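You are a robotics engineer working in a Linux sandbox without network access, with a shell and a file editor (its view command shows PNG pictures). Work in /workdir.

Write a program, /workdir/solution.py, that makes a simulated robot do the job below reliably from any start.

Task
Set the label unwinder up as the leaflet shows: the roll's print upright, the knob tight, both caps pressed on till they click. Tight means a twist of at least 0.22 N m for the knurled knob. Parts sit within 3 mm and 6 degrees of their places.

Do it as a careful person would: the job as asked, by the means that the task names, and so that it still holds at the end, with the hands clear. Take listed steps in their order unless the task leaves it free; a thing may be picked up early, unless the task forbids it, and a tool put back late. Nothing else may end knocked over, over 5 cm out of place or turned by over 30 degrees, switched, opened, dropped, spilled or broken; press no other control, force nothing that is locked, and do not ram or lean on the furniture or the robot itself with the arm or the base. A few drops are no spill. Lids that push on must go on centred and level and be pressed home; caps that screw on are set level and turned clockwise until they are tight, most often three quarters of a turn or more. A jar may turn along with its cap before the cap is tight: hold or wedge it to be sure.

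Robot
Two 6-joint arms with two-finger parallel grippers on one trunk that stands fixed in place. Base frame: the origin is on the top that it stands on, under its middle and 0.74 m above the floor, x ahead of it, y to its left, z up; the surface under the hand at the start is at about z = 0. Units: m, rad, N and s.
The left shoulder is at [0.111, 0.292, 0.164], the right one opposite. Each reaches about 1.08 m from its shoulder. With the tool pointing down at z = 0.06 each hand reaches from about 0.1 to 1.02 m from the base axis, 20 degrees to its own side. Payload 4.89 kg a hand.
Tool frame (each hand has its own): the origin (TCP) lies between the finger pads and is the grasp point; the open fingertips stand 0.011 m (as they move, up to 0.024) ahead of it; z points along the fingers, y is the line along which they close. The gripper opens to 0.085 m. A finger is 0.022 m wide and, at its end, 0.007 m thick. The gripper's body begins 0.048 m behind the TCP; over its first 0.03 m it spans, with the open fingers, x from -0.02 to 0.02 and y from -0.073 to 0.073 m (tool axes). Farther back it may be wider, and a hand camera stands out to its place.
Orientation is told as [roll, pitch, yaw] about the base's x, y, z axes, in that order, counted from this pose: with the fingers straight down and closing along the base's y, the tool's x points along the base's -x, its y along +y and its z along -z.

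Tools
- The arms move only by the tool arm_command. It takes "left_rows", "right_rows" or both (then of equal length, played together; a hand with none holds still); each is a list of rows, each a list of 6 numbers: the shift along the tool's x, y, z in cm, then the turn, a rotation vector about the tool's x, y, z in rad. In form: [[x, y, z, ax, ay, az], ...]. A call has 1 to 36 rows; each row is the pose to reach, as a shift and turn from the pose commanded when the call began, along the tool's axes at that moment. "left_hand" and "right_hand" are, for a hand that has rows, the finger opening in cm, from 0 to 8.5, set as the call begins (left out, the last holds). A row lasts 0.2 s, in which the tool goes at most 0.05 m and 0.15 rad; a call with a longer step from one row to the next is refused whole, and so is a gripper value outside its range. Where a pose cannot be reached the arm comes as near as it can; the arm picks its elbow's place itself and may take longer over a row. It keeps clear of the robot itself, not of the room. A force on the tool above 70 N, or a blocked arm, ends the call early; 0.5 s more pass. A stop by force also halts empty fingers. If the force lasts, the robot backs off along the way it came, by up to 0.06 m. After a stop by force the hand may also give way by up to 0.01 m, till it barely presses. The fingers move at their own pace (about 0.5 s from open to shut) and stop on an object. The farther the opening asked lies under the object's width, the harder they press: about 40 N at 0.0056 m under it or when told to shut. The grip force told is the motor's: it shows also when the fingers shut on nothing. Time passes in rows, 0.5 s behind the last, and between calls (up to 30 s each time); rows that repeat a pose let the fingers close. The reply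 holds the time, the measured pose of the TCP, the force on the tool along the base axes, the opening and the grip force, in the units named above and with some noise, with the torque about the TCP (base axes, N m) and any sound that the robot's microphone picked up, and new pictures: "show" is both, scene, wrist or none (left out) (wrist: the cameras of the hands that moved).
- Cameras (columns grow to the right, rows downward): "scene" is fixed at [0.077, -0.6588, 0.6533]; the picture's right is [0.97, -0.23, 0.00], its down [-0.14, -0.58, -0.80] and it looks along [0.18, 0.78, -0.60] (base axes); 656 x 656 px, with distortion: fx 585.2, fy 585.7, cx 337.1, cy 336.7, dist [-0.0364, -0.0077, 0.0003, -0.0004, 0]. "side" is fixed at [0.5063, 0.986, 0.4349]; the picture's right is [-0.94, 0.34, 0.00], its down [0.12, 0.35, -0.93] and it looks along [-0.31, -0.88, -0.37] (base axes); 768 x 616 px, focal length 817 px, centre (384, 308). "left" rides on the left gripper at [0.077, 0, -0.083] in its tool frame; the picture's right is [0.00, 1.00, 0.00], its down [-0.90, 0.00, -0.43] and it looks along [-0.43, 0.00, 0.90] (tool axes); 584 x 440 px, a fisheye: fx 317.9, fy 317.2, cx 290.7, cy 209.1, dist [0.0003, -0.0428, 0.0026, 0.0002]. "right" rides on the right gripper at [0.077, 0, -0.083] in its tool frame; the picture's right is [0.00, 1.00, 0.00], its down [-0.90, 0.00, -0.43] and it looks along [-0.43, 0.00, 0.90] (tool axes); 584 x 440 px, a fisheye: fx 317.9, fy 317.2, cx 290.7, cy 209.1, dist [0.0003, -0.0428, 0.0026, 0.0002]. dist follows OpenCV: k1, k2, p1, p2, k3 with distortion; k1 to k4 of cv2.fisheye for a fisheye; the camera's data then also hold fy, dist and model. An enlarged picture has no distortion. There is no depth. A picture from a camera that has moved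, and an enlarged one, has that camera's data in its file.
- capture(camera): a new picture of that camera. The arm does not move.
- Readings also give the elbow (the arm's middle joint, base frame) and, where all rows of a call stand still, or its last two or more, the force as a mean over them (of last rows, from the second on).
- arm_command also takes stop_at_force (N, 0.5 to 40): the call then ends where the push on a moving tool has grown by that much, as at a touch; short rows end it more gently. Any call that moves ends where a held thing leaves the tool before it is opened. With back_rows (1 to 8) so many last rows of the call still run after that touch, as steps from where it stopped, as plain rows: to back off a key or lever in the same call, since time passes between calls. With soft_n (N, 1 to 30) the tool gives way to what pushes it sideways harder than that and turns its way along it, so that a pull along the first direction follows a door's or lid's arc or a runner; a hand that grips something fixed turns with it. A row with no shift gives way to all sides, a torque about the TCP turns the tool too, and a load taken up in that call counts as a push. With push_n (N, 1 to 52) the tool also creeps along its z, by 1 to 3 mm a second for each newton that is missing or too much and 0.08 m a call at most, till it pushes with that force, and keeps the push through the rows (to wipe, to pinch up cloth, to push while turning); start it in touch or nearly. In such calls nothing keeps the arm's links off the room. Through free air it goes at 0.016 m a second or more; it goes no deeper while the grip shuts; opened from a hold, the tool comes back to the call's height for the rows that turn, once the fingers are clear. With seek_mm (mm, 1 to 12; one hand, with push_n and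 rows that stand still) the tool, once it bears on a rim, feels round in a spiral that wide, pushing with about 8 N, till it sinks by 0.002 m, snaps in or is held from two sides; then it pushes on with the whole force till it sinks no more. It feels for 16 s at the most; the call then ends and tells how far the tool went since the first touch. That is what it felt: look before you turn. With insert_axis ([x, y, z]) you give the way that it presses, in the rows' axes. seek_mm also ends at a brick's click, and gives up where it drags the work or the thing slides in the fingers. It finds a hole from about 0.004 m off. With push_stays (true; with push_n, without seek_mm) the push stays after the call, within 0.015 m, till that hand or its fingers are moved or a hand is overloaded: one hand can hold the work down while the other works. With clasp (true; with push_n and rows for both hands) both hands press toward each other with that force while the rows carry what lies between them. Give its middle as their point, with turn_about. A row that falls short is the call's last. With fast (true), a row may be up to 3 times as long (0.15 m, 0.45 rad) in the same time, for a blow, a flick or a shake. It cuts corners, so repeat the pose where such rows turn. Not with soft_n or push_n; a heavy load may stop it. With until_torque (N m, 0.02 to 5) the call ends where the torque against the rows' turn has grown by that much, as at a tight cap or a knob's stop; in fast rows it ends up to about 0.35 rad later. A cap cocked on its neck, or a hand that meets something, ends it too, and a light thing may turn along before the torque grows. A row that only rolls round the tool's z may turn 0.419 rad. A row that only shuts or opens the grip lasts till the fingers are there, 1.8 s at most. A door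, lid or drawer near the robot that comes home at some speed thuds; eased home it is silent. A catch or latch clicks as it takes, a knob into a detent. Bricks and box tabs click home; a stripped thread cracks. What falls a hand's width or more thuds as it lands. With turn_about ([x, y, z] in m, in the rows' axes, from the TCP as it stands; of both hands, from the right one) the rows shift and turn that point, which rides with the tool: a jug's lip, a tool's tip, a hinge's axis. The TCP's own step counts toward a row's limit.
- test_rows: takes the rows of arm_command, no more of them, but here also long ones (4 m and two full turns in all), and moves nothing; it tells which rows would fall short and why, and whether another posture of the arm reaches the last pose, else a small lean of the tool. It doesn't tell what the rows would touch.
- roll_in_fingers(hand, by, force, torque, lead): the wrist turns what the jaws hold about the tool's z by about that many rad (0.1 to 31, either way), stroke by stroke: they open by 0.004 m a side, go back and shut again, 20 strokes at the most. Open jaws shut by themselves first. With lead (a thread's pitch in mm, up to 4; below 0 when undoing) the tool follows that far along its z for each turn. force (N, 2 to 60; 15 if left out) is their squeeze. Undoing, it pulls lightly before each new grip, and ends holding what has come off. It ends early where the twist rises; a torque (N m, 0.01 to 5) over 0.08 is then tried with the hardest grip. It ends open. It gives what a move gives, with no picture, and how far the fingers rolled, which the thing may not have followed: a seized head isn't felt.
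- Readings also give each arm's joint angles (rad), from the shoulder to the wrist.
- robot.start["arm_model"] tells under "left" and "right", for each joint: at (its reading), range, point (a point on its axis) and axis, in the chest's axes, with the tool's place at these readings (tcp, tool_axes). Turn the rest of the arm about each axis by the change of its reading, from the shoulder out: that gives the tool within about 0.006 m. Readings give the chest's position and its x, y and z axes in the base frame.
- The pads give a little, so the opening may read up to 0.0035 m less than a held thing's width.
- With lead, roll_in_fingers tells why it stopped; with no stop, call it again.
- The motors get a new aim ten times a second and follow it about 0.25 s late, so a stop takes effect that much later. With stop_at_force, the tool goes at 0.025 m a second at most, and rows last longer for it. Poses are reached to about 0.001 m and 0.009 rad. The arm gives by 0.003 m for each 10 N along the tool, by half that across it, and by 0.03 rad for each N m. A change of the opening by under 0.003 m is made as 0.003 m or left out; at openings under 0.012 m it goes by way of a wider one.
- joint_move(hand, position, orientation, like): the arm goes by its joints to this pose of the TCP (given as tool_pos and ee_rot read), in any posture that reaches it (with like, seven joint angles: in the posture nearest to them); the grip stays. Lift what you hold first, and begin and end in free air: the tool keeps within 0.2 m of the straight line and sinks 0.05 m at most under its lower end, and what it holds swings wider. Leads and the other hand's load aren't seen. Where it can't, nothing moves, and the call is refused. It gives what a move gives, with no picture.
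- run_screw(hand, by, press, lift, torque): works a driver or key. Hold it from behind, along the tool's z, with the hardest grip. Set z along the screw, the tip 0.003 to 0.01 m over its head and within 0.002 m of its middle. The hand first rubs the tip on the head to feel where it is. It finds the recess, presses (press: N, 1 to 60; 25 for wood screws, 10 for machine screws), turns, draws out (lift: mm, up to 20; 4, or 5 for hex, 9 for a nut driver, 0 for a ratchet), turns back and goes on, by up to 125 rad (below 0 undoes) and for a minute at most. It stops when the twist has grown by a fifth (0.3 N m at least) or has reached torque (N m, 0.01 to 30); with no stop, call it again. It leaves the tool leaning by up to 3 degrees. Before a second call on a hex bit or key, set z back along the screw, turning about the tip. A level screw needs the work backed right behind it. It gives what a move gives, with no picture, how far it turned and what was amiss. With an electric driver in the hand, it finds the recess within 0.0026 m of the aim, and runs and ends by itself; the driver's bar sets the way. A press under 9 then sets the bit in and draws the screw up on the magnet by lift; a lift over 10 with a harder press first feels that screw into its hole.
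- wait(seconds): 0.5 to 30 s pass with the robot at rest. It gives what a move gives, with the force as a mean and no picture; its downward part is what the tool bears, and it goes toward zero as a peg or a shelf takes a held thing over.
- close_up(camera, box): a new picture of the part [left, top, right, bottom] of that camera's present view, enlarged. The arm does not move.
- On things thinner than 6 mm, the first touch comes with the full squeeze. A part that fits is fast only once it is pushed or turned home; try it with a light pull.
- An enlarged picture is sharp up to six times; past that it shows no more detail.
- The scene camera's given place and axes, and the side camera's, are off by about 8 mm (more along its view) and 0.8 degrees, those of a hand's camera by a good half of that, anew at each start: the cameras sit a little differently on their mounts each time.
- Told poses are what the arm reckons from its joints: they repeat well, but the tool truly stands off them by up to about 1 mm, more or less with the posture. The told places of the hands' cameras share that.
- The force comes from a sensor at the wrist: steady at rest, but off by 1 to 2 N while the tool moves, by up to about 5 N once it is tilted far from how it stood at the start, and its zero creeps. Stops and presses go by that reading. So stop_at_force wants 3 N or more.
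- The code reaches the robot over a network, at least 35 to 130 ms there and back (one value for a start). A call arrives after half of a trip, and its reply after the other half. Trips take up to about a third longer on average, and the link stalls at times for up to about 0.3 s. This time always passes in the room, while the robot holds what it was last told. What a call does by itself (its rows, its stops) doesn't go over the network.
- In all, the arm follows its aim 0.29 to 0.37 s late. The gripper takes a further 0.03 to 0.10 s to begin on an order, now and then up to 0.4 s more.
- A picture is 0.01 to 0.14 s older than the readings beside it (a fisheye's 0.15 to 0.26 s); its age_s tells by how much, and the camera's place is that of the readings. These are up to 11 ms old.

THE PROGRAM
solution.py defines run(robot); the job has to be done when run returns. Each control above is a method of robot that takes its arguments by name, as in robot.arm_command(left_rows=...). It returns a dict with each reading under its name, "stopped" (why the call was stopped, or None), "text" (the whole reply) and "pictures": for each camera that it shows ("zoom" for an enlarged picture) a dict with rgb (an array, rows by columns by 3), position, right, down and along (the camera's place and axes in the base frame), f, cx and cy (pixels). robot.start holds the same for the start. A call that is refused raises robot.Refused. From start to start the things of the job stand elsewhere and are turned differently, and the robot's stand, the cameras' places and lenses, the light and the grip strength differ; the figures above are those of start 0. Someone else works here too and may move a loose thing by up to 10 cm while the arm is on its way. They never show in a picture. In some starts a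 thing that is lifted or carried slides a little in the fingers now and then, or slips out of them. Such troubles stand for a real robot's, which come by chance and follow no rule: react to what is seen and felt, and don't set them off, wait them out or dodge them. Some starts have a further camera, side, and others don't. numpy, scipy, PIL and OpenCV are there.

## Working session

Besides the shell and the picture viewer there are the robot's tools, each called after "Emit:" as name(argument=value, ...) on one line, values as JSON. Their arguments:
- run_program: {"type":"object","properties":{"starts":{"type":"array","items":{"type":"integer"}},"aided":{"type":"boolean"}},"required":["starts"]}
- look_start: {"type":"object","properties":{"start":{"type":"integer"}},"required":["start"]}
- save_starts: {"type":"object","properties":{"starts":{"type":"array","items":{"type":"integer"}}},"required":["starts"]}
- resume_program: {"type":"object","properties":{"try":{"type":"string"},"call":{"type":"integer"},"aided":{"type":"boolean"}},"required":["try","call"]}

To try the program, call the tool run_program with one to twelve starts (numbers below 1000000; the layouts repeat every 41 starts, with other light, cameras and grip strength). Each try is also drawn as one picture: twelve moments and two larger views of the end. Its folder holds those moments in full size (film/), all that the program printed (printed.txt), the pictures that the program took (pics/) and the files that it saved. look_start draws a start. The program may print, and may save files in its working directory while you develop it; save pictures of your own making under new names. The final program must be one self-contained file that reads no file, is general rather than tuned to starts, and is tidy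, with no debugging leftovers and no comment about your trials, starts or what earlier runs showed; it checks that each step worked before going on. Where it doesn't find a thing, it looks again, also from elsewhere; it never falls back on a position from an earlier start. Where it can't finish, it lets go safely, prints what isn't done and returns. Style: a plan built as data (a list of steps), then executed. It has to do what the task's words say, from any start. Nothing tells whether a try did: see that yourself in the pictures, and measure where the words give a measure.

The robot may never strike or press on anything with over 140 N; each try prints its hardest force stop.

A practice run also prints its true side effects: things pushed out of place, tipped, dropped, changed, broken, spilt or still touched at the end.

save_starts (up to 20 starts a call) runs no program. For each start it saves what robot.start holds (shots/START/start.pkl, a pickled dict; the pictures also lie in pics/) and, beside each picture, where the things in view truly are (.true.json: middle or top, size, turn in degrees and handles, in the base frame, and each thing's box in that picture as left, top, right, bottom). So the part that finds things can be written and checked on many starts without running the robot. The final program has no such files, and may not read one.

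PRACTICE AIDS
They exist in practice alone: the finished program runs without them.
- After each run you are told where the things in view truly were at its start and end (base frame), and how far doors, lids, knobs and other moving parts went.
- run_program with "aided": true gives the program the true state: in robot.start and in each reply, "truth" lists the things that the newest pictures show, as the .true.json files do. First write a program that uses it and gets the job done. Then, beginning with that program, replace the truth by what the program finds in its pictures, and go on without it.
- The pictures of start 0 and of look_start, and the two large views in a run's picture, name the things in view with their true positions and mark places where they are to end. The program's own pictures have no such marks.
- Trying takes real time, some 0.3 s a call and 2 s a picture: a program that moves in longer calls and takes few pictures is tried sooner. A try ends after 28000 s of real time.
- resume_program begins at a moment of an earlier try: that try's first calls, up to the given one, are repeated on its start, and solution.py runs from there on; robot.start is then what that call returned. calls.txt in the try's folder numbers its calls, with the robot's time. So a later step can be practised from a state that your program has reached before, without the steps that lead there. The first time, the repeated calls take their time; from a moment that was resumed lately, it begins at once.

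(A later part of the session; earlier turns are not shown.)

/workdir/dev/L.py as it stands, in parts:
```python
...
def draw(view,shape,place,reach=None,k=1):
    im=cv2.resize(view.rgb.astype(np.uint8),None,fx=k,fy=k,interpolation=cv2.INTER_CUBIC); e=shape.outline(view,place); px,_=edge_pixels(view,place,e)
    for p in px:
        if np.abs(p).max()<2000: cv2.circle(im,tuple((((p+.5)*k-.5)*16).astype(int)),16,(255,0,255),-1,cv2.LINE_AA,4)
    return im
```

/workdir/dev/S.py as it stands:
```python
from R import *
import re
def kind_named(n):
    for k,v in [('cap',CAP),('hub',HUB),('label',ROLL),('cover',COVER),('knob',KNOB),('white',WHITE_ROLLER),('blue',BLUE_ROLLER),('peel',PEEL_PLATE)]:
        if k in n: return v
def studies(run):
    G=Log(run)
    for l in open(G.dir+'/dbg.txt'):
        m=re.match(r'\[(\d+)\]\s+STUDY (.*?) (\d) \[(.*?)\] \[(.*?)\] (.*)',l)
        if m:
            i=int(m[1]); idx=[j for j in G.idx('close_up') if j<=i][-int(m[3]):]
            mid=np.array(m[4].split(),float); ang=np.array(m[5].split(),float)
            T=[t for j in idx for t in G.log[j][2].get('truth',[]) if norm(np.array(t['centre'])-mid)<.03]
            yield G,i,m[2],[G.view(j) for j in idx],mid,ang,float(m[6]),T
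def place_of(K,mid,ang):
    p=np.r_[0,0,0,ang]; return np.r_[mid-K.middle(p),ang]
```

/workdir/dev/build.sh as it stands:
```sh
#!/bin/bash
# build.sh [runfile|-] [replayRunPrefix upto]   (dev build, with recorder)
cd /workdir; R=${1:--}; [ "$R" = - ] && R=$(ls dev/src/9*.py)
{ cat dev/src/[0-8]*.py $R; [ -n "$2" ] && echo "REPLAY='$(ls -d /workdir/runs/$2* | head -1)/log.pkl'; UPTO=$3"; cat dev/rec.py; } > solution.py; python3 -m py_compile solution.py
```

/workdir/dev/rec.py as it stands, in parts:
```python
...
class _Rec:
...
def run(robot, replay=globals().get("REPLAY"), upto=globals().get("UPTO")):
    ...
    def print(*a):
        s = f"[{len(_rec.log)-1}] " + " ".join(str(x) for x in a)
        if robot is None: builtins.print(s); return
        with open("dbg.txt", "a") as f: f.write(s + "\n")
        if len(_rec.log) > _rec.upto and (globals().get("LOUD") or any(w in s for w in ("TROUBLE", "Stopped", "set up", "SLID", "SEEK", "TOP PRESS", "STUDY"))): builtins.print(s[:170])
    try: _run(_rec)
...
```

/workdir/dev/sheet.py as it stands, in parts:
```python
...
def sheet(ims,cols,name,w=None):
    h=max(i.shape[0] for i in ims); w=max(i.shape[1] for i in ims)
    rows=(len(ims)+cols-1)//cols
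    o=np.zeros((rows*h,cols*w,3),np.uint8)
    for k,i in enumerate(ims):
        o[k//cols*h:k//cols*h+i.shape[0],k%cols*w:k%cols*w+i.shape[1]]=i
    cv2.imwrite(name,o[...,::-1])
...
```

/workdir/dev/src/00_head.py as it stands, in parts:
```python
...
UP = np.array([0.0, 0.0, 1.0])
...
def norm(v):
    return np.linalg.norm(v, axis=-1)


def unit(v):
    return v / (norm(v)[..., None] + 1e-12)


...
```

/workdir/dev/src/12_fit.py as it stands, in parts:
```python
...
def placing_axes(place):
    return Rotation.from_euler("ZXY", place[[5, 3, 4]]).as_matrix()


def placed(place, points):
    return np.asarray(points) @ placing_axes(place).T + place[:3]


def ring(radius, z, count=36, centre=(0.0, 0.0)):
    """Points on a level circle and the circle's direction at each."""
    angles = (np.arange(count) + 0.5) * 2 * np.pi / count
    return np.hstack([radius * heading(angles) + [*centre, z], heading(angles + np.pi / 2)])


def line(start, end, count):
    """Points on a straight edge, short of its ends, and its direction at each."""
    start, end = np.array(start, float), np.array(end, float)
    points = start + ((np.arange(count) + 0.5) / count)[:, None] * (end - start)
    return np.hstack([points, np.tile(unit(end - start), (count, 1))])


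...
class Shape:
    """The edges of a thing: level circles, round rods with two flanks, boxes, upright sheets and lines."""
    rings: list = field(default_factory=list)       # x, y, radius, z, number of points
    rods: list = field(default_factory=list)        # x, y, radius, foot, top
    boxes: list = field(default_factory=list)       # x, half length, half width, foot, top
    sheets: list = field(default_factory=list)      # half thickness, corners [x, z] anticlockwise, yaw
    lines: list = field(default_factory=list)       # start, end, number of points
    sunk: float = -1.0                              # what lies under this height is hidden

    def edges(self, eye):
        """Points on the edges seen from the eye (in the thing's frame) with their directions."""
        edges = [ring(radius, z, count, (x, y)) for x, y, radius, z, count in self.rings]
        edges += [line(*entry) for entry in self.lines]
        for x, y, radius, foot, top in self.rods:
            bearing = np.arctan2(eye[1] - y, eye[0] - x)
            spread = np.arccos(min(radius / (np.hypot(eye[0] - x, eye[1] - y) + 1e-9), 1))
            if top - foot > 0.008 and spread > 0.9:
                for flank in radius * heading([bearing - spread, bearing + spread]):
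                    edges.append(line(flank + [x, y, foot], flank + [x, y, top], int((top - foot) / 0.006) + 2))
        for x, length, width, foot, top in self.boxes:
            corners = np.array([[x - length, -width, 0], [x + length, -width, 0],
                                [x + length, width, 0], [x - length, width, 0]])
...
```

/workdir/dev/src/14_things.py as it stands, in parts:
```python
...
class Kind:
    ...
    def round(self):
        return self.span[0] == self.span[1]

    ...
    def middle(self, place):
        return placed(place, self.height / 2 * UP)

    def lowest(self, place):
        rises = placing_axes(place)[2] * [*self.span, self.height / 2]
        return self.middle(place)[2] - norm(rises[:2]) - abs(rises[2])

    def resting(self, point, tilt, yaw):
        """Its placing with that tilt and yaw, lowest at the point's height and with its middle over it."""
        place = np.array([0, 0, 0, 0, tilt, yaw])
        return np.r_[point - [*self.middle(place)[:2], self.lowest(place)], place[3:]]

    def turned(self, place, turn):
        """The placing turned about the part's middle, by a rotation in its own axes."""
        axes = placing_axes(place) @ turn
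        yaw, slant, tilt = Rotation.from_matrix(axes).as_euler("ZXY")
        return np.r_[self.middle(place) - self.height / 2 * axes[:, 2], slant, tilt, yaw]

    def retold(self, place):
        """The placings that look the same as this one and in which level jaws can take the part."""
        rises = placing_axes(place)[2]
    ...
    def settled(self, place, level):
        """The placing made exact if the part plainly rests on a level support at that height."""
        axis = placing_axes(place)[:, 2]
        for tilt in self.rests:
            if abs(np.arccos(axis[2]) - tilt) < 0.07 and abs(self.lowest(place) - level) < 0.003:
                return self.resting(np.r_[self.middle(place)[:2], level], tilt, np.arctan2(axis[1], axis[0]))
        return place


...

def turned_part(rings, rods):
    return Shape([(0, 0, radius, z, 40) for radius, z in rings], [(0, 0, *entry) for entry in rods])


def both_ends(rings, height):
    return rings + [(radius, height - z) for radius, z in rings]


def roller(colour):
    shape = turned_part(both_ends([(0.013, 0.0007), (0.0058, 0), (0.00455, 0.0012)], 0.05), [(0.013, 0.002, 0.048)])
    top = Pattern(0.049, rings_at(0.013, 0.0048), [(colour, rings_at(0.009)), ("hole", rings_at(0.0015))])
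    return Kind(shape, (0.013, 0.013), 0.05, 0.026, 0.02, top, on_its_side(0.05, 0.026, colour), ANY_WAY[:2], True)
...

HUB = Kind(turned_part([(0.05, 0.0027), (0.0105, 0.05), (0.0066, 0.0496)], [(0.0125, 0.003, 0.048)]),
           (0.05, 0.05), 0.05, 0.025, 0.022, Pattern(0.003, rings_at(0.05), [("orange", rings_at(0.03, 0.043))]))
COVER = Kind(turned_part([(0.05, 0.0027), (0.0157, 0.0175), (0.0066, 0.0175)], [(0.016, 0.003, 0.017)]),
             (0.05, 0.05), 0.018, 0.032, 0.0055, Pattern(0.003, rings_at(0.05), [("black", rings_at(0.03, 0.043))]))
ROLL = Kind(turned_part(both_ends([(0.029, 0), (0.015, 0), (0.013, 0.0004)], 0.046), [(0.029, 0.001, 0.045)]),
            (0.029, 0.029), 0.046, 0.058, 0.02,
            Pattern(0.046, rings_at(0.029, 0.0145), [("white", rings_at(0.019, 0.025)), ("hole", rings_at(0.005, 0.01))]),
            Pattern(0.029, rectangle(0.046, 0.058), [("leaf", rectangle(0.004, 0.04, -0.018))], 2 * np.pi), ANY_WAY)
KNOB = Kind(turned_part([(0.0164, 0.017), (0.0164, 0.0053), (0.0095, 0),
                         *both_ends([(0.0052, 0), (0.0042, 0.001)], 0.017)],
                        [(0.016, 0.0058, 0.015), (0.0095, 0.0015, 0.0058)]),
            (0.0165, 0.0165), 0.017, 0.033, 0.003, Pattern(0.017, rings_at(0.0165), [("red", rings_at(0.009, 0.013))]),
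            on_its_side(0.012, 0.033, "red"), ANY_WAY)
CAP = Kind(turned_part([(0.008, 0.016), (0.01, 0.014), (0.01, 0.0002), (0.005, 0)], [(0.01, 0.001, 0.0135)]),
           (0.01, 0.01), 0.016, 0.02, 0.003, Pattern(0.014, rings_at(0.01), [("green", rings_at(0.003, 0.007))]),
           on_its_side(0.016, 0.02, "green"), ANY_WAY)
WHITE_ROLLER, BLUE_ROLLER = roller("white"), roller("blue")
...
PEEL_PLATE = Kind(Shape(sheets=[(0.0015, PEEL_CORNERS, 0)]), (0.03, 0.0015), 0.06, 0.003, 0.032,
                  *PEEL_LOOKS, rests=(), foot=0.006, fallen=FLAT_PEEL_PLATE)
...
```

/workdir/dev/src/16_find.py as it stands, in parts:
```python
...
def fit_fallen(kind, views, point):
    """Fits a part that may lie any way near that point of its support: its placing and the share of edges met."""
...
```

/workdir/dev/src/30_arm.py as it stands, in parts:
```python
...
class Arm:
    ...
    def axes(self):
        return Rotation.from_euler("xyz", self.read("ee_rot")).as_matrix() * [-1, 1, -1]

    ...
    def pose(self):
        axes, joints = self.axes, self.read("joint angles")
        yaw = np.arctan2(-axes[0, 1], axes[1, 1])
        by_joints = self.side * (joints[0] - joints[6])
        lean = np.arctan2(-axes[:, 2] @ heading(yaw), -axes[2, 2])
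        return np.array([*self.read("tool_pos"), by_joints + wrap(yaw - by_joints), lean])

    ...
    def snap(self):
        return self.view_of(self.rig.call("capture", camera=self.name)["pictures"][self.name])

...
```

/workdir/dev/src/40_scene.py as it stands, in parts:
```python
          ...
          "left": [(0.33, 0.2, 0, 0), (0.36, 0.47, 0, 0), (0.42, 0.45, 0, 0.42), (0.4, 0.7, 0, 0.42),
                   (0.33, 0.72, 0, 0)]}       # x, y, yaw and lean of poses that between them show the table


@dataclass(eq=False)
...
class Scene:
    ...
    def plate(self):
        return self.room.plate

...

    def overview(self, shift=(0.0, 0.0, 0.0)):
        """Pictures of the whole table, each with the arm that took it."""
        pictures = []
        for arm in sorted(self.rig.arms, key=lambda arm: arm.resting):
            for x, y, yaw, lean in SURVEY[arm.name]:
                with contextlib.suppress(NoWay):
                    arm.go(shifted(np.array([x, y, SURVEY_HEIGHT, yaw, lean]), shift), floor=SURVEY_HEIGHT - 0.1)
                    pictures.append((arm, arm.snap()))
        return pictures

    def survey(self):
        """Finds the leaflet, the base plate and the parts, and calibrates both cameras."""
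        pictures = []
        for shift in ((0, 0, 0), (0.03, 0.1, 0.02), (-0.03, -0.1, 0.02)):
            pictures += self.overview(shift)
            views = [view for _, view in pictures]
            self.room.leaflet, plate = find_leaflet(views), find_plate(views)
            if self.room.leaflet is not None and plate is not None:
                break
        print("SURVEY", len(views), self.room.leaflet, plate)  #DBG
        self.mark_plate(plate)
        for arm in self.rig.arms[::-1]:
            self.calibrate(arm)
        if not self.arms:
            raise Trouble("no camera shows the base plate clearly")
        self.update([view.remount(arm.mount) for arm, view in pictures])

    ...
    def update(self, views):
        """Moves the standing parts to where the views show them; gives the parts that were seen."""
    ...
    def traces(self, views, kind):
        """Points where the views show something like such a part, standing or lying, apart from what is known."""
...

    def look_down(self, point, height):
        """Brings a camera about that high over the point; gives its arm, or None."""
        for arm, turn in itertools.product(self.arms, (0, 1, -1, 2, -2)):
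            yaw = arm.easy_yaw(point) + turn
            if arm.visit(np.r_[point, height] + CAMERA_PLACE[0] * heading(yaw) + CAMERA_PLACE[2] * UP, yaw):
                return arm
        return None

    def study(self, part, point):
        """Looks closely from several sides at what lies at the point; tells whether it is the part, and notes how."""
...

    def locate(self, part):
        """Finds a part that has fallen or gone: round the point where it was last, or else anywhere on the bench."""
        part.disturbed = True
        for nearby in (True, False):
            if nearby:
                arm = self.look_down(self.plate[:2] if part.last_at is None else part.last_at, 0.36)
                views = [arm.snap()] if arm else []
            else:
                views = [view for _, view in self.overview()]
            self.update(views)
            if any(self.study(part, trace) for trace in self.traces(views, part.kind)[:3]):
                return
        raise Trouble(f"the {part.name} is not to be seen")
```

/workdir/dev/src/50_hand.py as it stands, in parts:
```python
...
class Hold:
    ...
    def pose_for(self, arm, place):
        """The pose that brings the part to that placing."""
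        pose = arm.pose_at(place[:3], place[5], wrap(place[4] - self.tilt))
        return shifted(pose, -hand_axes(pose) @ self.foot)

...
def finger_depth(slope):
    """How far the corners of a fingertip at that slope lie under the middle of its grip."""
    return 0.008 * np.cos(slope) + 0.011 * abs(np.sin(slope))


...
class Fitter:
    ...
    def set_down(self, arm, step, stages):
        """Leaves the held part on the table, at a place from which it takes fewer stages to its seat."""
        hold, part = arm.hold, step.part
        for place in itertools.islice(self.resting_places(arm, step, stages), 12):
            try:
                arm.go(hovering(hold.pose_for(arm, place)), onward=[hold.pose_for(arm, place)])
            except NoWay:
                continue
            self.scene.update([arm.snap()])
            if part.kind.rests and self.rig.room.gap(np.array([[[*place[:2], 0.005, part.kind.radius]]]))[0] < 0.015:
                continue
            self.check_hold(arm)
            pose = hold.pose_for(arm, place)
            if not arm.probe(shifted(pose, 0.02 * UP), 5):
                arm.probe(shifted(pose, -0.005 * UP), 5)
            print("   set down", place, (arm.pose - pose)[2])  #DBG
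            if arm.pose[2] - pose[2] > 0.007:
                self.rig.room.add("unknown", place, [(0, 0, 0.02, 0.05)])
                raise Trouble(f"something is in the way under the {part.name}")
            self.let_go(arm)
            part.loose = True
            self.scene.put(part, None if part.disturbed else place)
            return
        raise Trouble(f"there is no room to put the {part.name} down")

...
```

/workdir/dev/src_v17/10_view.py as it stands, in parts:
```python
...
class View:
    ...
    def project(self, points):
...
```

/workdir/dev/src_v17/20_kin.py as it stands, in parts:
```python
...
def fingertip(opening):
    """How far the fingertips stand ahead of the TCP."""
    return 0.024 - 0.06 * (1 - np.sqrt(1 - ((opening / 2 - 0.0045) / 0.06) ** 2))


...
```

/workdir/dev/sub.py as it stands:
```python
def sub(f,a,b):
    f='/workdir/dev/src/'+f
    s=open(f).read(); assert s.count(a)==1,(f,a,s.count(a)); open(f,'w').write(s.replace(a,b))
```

View /workdir/dev/o.png

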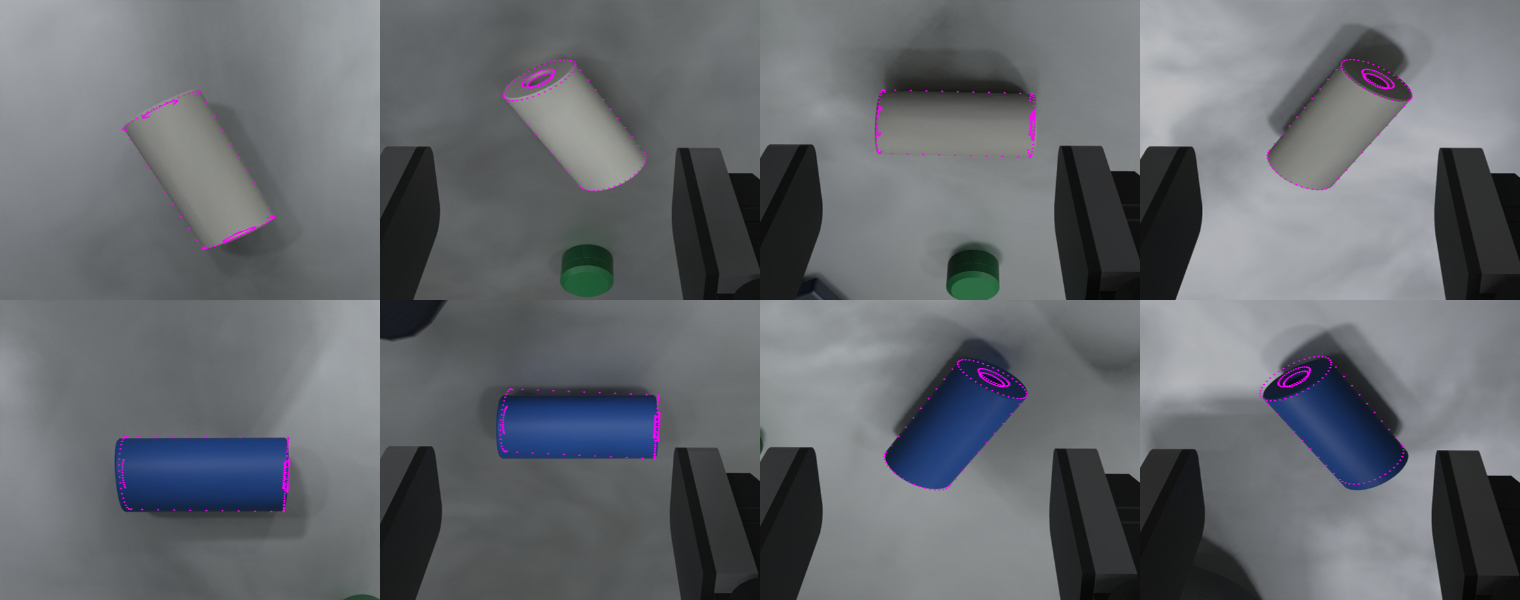

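```bash
cd /workdir/dev; python3 - <<'E'
from sub import sub
sub('12_fit.py','''    """The edges of a thing: level circles, round rods with two flanks, boxes, upright sheets and lines."""
    rings: list = field(default_factory=list)       # x, y, radius, z, number of points
''','''    """The edges of a thing: level circles, mouths of bores, round rods with two flanks, boxes, sheets and lines."""
    rings: list = field(default_factory=list)       # x, y, radius, z, number of points
    mouths: list = field(default_factory=list)      # radius, z, 1 if it faces up or -1 if down
''')
sub('12_fit.py','''        edges += [line(*entry) for entry in self.lines]
''','''        edges += [ring(radius, z) for radius, z, way in self.mouths if way * unit(eye - z * UP)[2] > 0.25]
        edges += [line(*entry) for entry in self.lines]
''')
sub('14_things.py','''def turned_part(rings, rods):
    return Shape([(0, 0, radius, z, 40) for radius, z in rings], [(0, 0, *entry) for entry in rods])


def both_ends(rings, height):
    return rings + [(radius, height - z) for radius, z in rings]


def roller(colour):
    shape = turned_part(both_ends([(0.013, 0.0007), (0.0058, 0), (0.00455, 0.0012)], 0.05), [(0.013, 0.002, 0.048)])
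''','''def turned_part(rings, mouths, rods):
    return Shape([(0, 0, radius, z, 40) for radius, z in rings], mouths, [(0, 0, *entry) for entry in rods])


def both_ends(mouths, height):
    return [entry for radius, depth in mouths for entry in ((radius, depth, -1), (radius, height - depth, 1))]


def roller(colour):
    shape = turned_part([(0.013, 0.0007), (0.013, 0.0493)], both_ends([(0.0058, 0), (0.00455, 0.0012)], 0.05),
                        [(0.013, 0.002, 0.048)])
''')
sub('14_things.py','''turned_part([(0.05, 0.0027), (0.0105, 0.05), (0.0066, 0.0496)], [''','''turned_part([(0.05, 0.0027), (0.0105, 0.05)], [(0.0066, 0.0496, 1)], [''')
sub('14_things.py','''turned_part([(0.05, 0.0027), (0.0157, 0.0175), (0.0066, 0.0175)], [''','''turned_part([(0.05, 0.0027), (0.0157, 0.0175)], [(0.0066, 0.0175, 1)], [''')
sub('14_things.py','''turned_part(both_ends([(0.029, 0), (0.015, 0), (0.013, 0.0004)], 0.046), [(0.029, 0.001, 0.045)]),''','''turned_part([(0.029, 0), (0.029, 0.046)], both_ends([(0.015, 0), (0.013, 0.0004)], 0.046),
                        [(0.029, 0.001, 0.045)]),''')
sub('14_things.py','''(0.0095, 0),
                         *both_ends([(0.0052, 0), (0.0042, 0.001)], 0.017)],
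''','''(0.0095, 0)], both_ends([(0.0052, 0), (0.0042, 0.001)], 0.017),
''')
sub('14_things.py','''(0.01, 0.0002), (0.005, 0)], [''','''(0.01, 0.0002)], [(0.005, 0, -1)], [''')
sub('14_things.py','''        axis = placing_axes(place)[:, 2]
        for tilt in self.rests:
            if abs(np.arccos(axis[2]) - tilt) < 0.07 and abs(self.lowest(place) - level) < 0.003:
                return self.resting(np.r_[self.middle(place)[:2], level], tilt, np.arctan2(axis[1], axis[0]))
''','''        axes = placing_axes(place)
        for tilt in self.rests:
            off = abs(np.arccos(axes[2, 2]) - tilt) if self.round else norm(axes[2, 1:])
            if off < 0.07 and abs(self.lowest(place) - level) < 0.003:
                return self.resting(np.r_[self.middle(place)[:2], level], tilt, np.arctan2(axes[1, 2], axes[0, 2]))
''')
sub('50_hand.py','''            pose = hold.pose_for(arm, place)
            if not arm.probe''','''            pose = hold.pose_for(arm, place)
            pose[2] = max(pose[2], (fingertip(part.kind.width) - 0.008) * np.cos(pose[4]) + finger_depth(pose[4]))
            if not arm.probe''')
sub('50_hand.py','if arm.pose[2] - pose[2] > 0.007:','if arm.pose[2] - pose[2] > 0.006:')
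sub('40_scene.py','''    def look_down(self, point, height):
        """Brings a camera about that high over the point; gives its arm, or None."""
        for arm, turn in itertools.product(self.arms, (0, 1, -1, 2, -2)):
''','''    def look_down(self, point, height, turns=(0, 1, -1, 2, -2)):
        """Brings a camera about that high over the point, with one of these turns of the wrist; gives its arm, or None."""
        for arm, turn in itertools.product(self.arms, turns):
''')
sub('40_scene.py','''        for nearby in (True, False):
            if nearby:
                arm = self.look_down(self.plate[:2] if part.last_at is None else part.last_at, 0.36)
                views = [arm.snap()] if arm else []
            else:
                views = [view for _, view in self.overview()]
            self.update(views)
            if any(self.study(part, trace) for trace in self.traces(views, part.kind)[:3]):
                return
''','''        for views in self.outlooks(self.plate[:2] if part.last_at is None else part.last_at):
            self.update(views)
            if any(self.study(part, trace) for trace in self.traces(views, part.kind)[:3]):
                return
''')
sub('40_scene.py','''    def locate(self, part):''','''    def outlooks(self, point):
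        """Sets of pictures, taken as they are asked for: of the table round the point, then of the whole table."""
        arms = (self.look_down(point, 0.36, turns) for turns in ((0, 0.5, -0.5), (2.1, 1.5), (-2.1, -1.5)))
        yield [arm.snap() for arm in arms if arm]
        for shift in SURVEY_SHIFTS[:2]:
            yield [view for _, view in self.overview(shift)]

    def locate(self, part):''')
sub('40_scene.py','for shift in ((0, 0, 0), (0.03, 0.1, 0.02), (-0.03, -0.1, 0.02)):','for shift in SURVEY_SHIFTS:')
sub('40_scene.py','def overview(self, shift=(0.0, 0.0, 0.0)):','def overview(self, shift):')
sub('40_scene.py','''that between them show the table
''','''that between them show the table
SURVEY_SHIFTS = [(0, 0, 0), (0.03, 0.1, 0.02), (-0.03, -0.1, 0.02)]     # for a first look and for further ones
''')
E
grep -n "Shape(" src/*.py | cut -c1-140
cat > t.py <<'E'
from S import *
ims=[]
for run in ('021_start8','023_start3','023_start5'):
  for G,i,n,V,mid,ang,met,T in studies(run):
    K=kind_named(n)
    if K in (PEEL_PLATE,HUB,COVER): continue
    t0=time.time(); p,m=fit_fallen(K,V,np.r_[mid[:2]+.002,0]); dt=time.time()-t0
    O={CAP:KNOB,KNOB:CAP,ROLL:WHITE_ROLLER}.get(K,CAP); _,mo=fit_fallen(O,V,np.r_[mid[:2],0])
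    print(run[-6:],i,n,met,'->',round(m,2),'err',((K.middle(p)-T[0]['centre'])*1000).round(1) if T else None,'tilt',np.degrees(np.arccos(placing_axes(p)[2,2])).round(),T[0]['tilt'] if T else None,'other',round(mo,2),round(dt))
    if K is CAP and i==611: ims+=[cv2.resize(draw(v,K.shape,p),(380,300)) for v in V]
    if K is KNOB and i in (233,295): ims+=[cv2.resize(draw(v,K.shape,p),(380,300)) for v in V]
sheet(ims,4,'o.png')
E
python3 t.py
```

```text
src/14_things.py:7:PLATE = Shape(
src/14_things.py:23:LEAFLET = Shape(lines=[(on_leaflet(*start), on_leaflet(*end), count) for start, end, count in [
src/14_things.py:136:    return Shape([(0, 0, radius, z, 40) for radius, z in rings], mouths, [(0, 0, *entry) for entry in rods])
src/14_things.py:178:FLAT_PEEL_PLATE = Kind(Shape(sheets=[(0.0015, PEEL_CORNERS, np.pi / 2)]), (0.0015, 0.03), 0.06, 0.06, 0.03,
src/14_things.py:180:PEEL_PLATE = Kind(Shape(sheets=[(0.0015, PEEL_CORNERS, 0)]), (0.03, 0.0015), 0.06, 0.003, 0.032,
src/40_scene.py:80:        for shape, reaches in ((Shape(boxes=PLATE.boxes[:1]), [0.03, 0.02, 0.012, 0.008, 0.005, 0.003]),
start8 276 white roller 0.47 -> 0.63 err [-0.2  0.4  0.9] tilt 90.0 90 other 0.21 2
start8 311 white roller 0.8 -> 0.8 err [0.1 0.7 1. ] tilt 0.0 180 other 0.18 3
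start3 125 label roll 0.63 -> 0.64 err [-0.4 -0.5  0.7] tilt 90.0 90 other 0.28 3
start3 160 label roll 0.84 -> 0.85 err [-0.5 -0.3  0.5] tilt 0.0 0 other 0.3 3
start3 233 knob 0.6 -> 0.68 err [-0.6 -0.5  0.5] tilt 90.0 90 other 0.3 4
start3 269 knob 0.63 -> 0.72 err [-0.2  0.   0.6] tilt 90.0 90 other 0.35 4
start3 311 knob 0.73 -> 0.72 err [-0.2 -0.3 -0.2] tilt 1.0 0 other 0.34 4
start3 368 white roller 0.47 -> 0.59 err [-0.1 -0.4 -0.1] tilt 91.0 90 other 0.14 2
start3 403 white roller 0.68 -> 0.7 err [0.7 0.4 0.3] tilt 0.0 0 other 0.18 3
start3 455 blue roller 0.42 -> 0.61 err [-0.  -0.3  0.1] tilt 90.0 90 other 0.18 3
start3 469 blue roller 0.22 -> 0.19 err [-26.8   1.6 -14.1] tilt 112.0 11 other 0.16 2
start3 522 blue roller 0.53 -> 0.65 err [-0.5 -0.5  0.4] tilt 90.0 90 other 0.19 2
start3 559 blue roller 0.85 -> 0.88 err [-0.4 -0.3  0.6] tilt 0.0 0 other 0.2 2
start3 611 white roller's cap 0.64 -> 0.65 err [ 0.  -0.6  0.6] tilt 88.0 90 other 0.22 4
start3 646 white roller's cap 0.86 -> 0.89 err [0.1 0.2 0.7] tilt 0.0 0 other 0.15 3
start3 706 blue roller's cap 0.78 -> 0.79 err [ 0.1 -0.1  0.2] tilt 0.0 0 other 0.14 3
start5 190 label roll 0.68 -> 0.69 err [ 0.5 -0.4  0.2] tilt 90.0 90 other 0.3 3
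start5 223 label roll 0.73 -> 0.78 err [ 0.3 -0.5 -0.2] tilt 0.0 0 other 0.37 3
start5 295 knob 0.68 -> 0.67 err [ 0.1 -0.8  0.1] tilt 179.0 180 other 0.49 4
start5 331 knob 0.59 -> 0.71 err [0.1 0.2 0.2] tilt 89.0 90 other 0.31 4
start5 368 knob 0.7 -> 0.71 err [-0.7 -0.3 -0.1] tilt 2.0 0 other 0.29 4
start5 425 white roller 0.58 -> 0.64 err [-0.  -0.3 -0.1] tilt 90.0 90 other 0.22 3
start5 474 white roller 0.71 -> 0.76 err [-0.1 -0.4 -0. ] tilt 0.0 0 other 0.17 3
start5 526 blue roller 0.61 -> 0.69 err [0.1 0.  0. ] tilt 91.0 90 other 0.2 3
start5 561 blue roller 0.67 -> 0.72 err [ 0.4 -0.2  0.1] tilt 0.0 0 other 0.17 3
start5 613 white roller's cap 0.69 -> 0.72 err [-0.3 -0.2  0.2] tilt 0.0 0 other 0.17 4
start5 666 blue roller's cap 0.73 -> 0.8 err [0.1 0.2 0.1] tilt 0.0 0 other 0.26 4
```

View /workdir/dev/o.png

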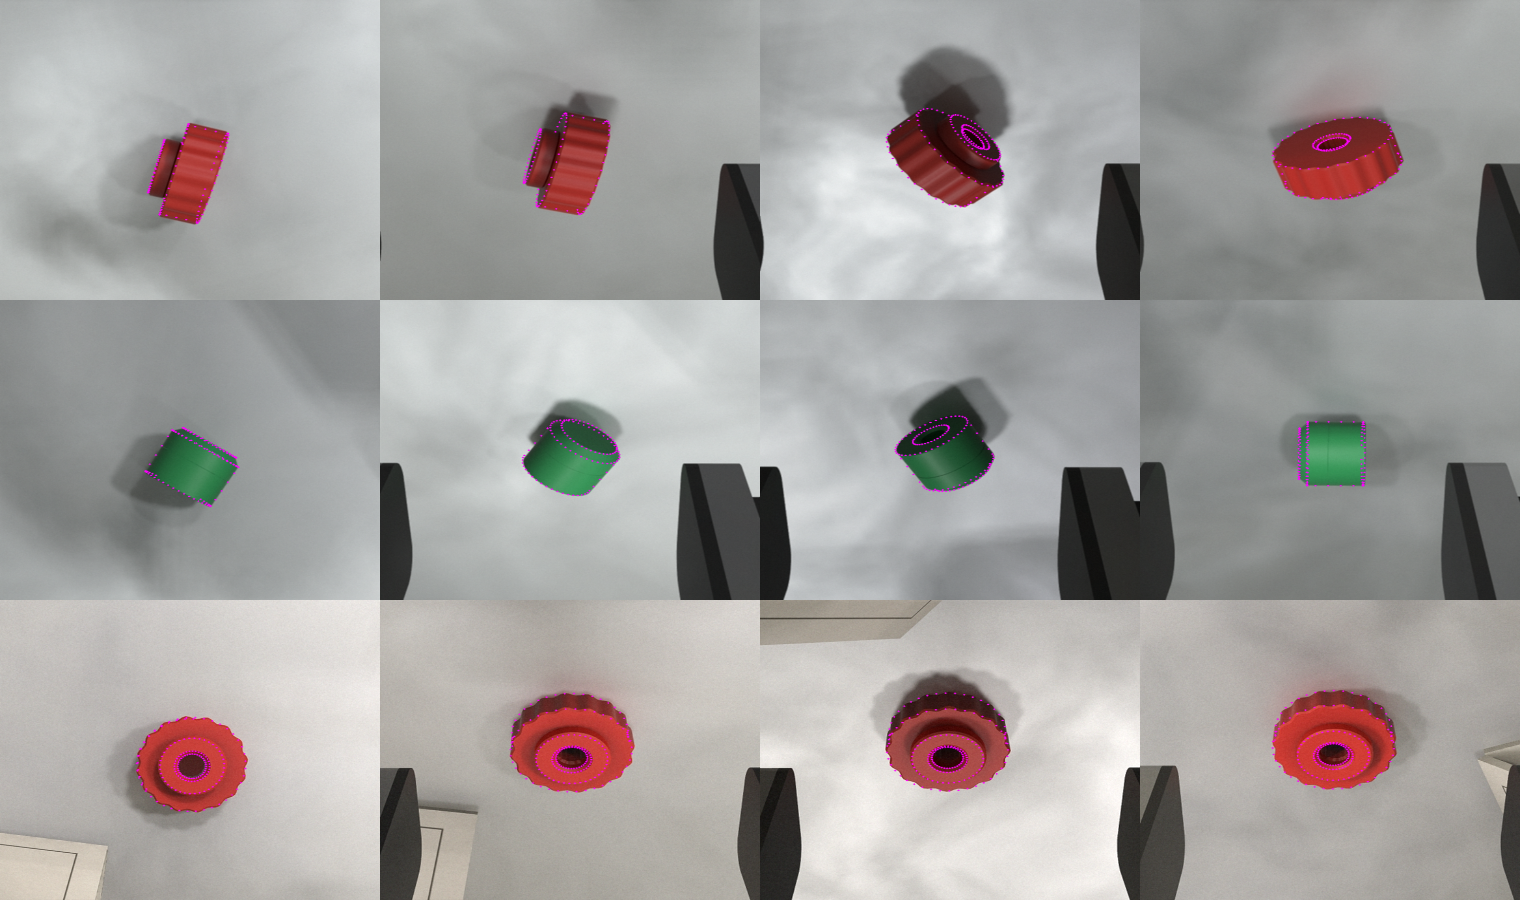

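```bash
cd /workdir/dev; cat > t.py <<'E'
from S import *
ims=[]
for run,ii in (('023_start3',(368,455)),('023_start5',(425,))):
  for G,i,n,V,mid,ang,met,T in studies(run):
    if i in ii:
        K=kind_named(n); p=place_of(K,mid,ang)
        for z,w in ((0,-1),(.05,1)):
            v=max(V,key=lambda v:w*unit((v.position-placed(p,z*UP))@placing_axes(p))[2]); c=v.project(placed(p,z*UP)).astype(int)
            im=np.pad(v.rgb,((100,100),(100,100),(0,0)))[c[1]+10:c[1]+190,c[0]+10:c[0]+190]
            ims.append(cv2.resize((255*(im/255)**.6).astype(np.uint8),(240,240),interpolation=cv2.INTER_CUBIC))
sheet(ims,6,'o.png')
E
python3 t.py
```

```text
(no output)
```

View /workdir/dev/o.png

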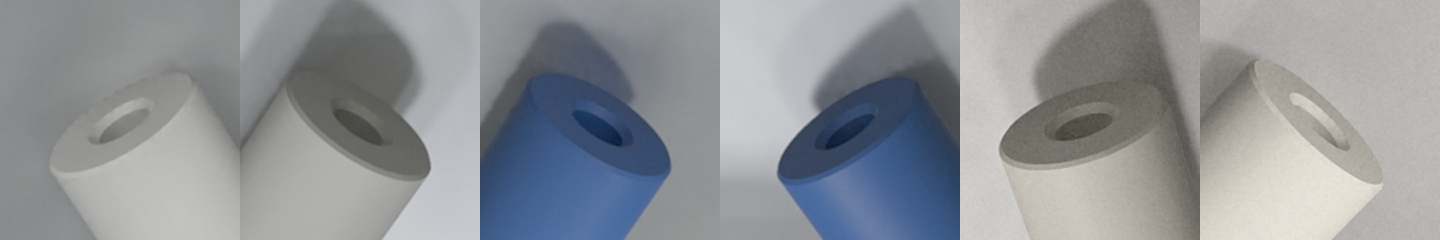

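```bash
cd /workdir/dev; sed -i 's/"SLID", "SEEK", "TOP PRESS", "STUDY"/"SEEK", "TOP PRESS", "STUDY"/; s/builtins.print(s\[:170\])/builtins.print(s[:110])/' rec.py; ./build.sh
```

```text
(no output)
```

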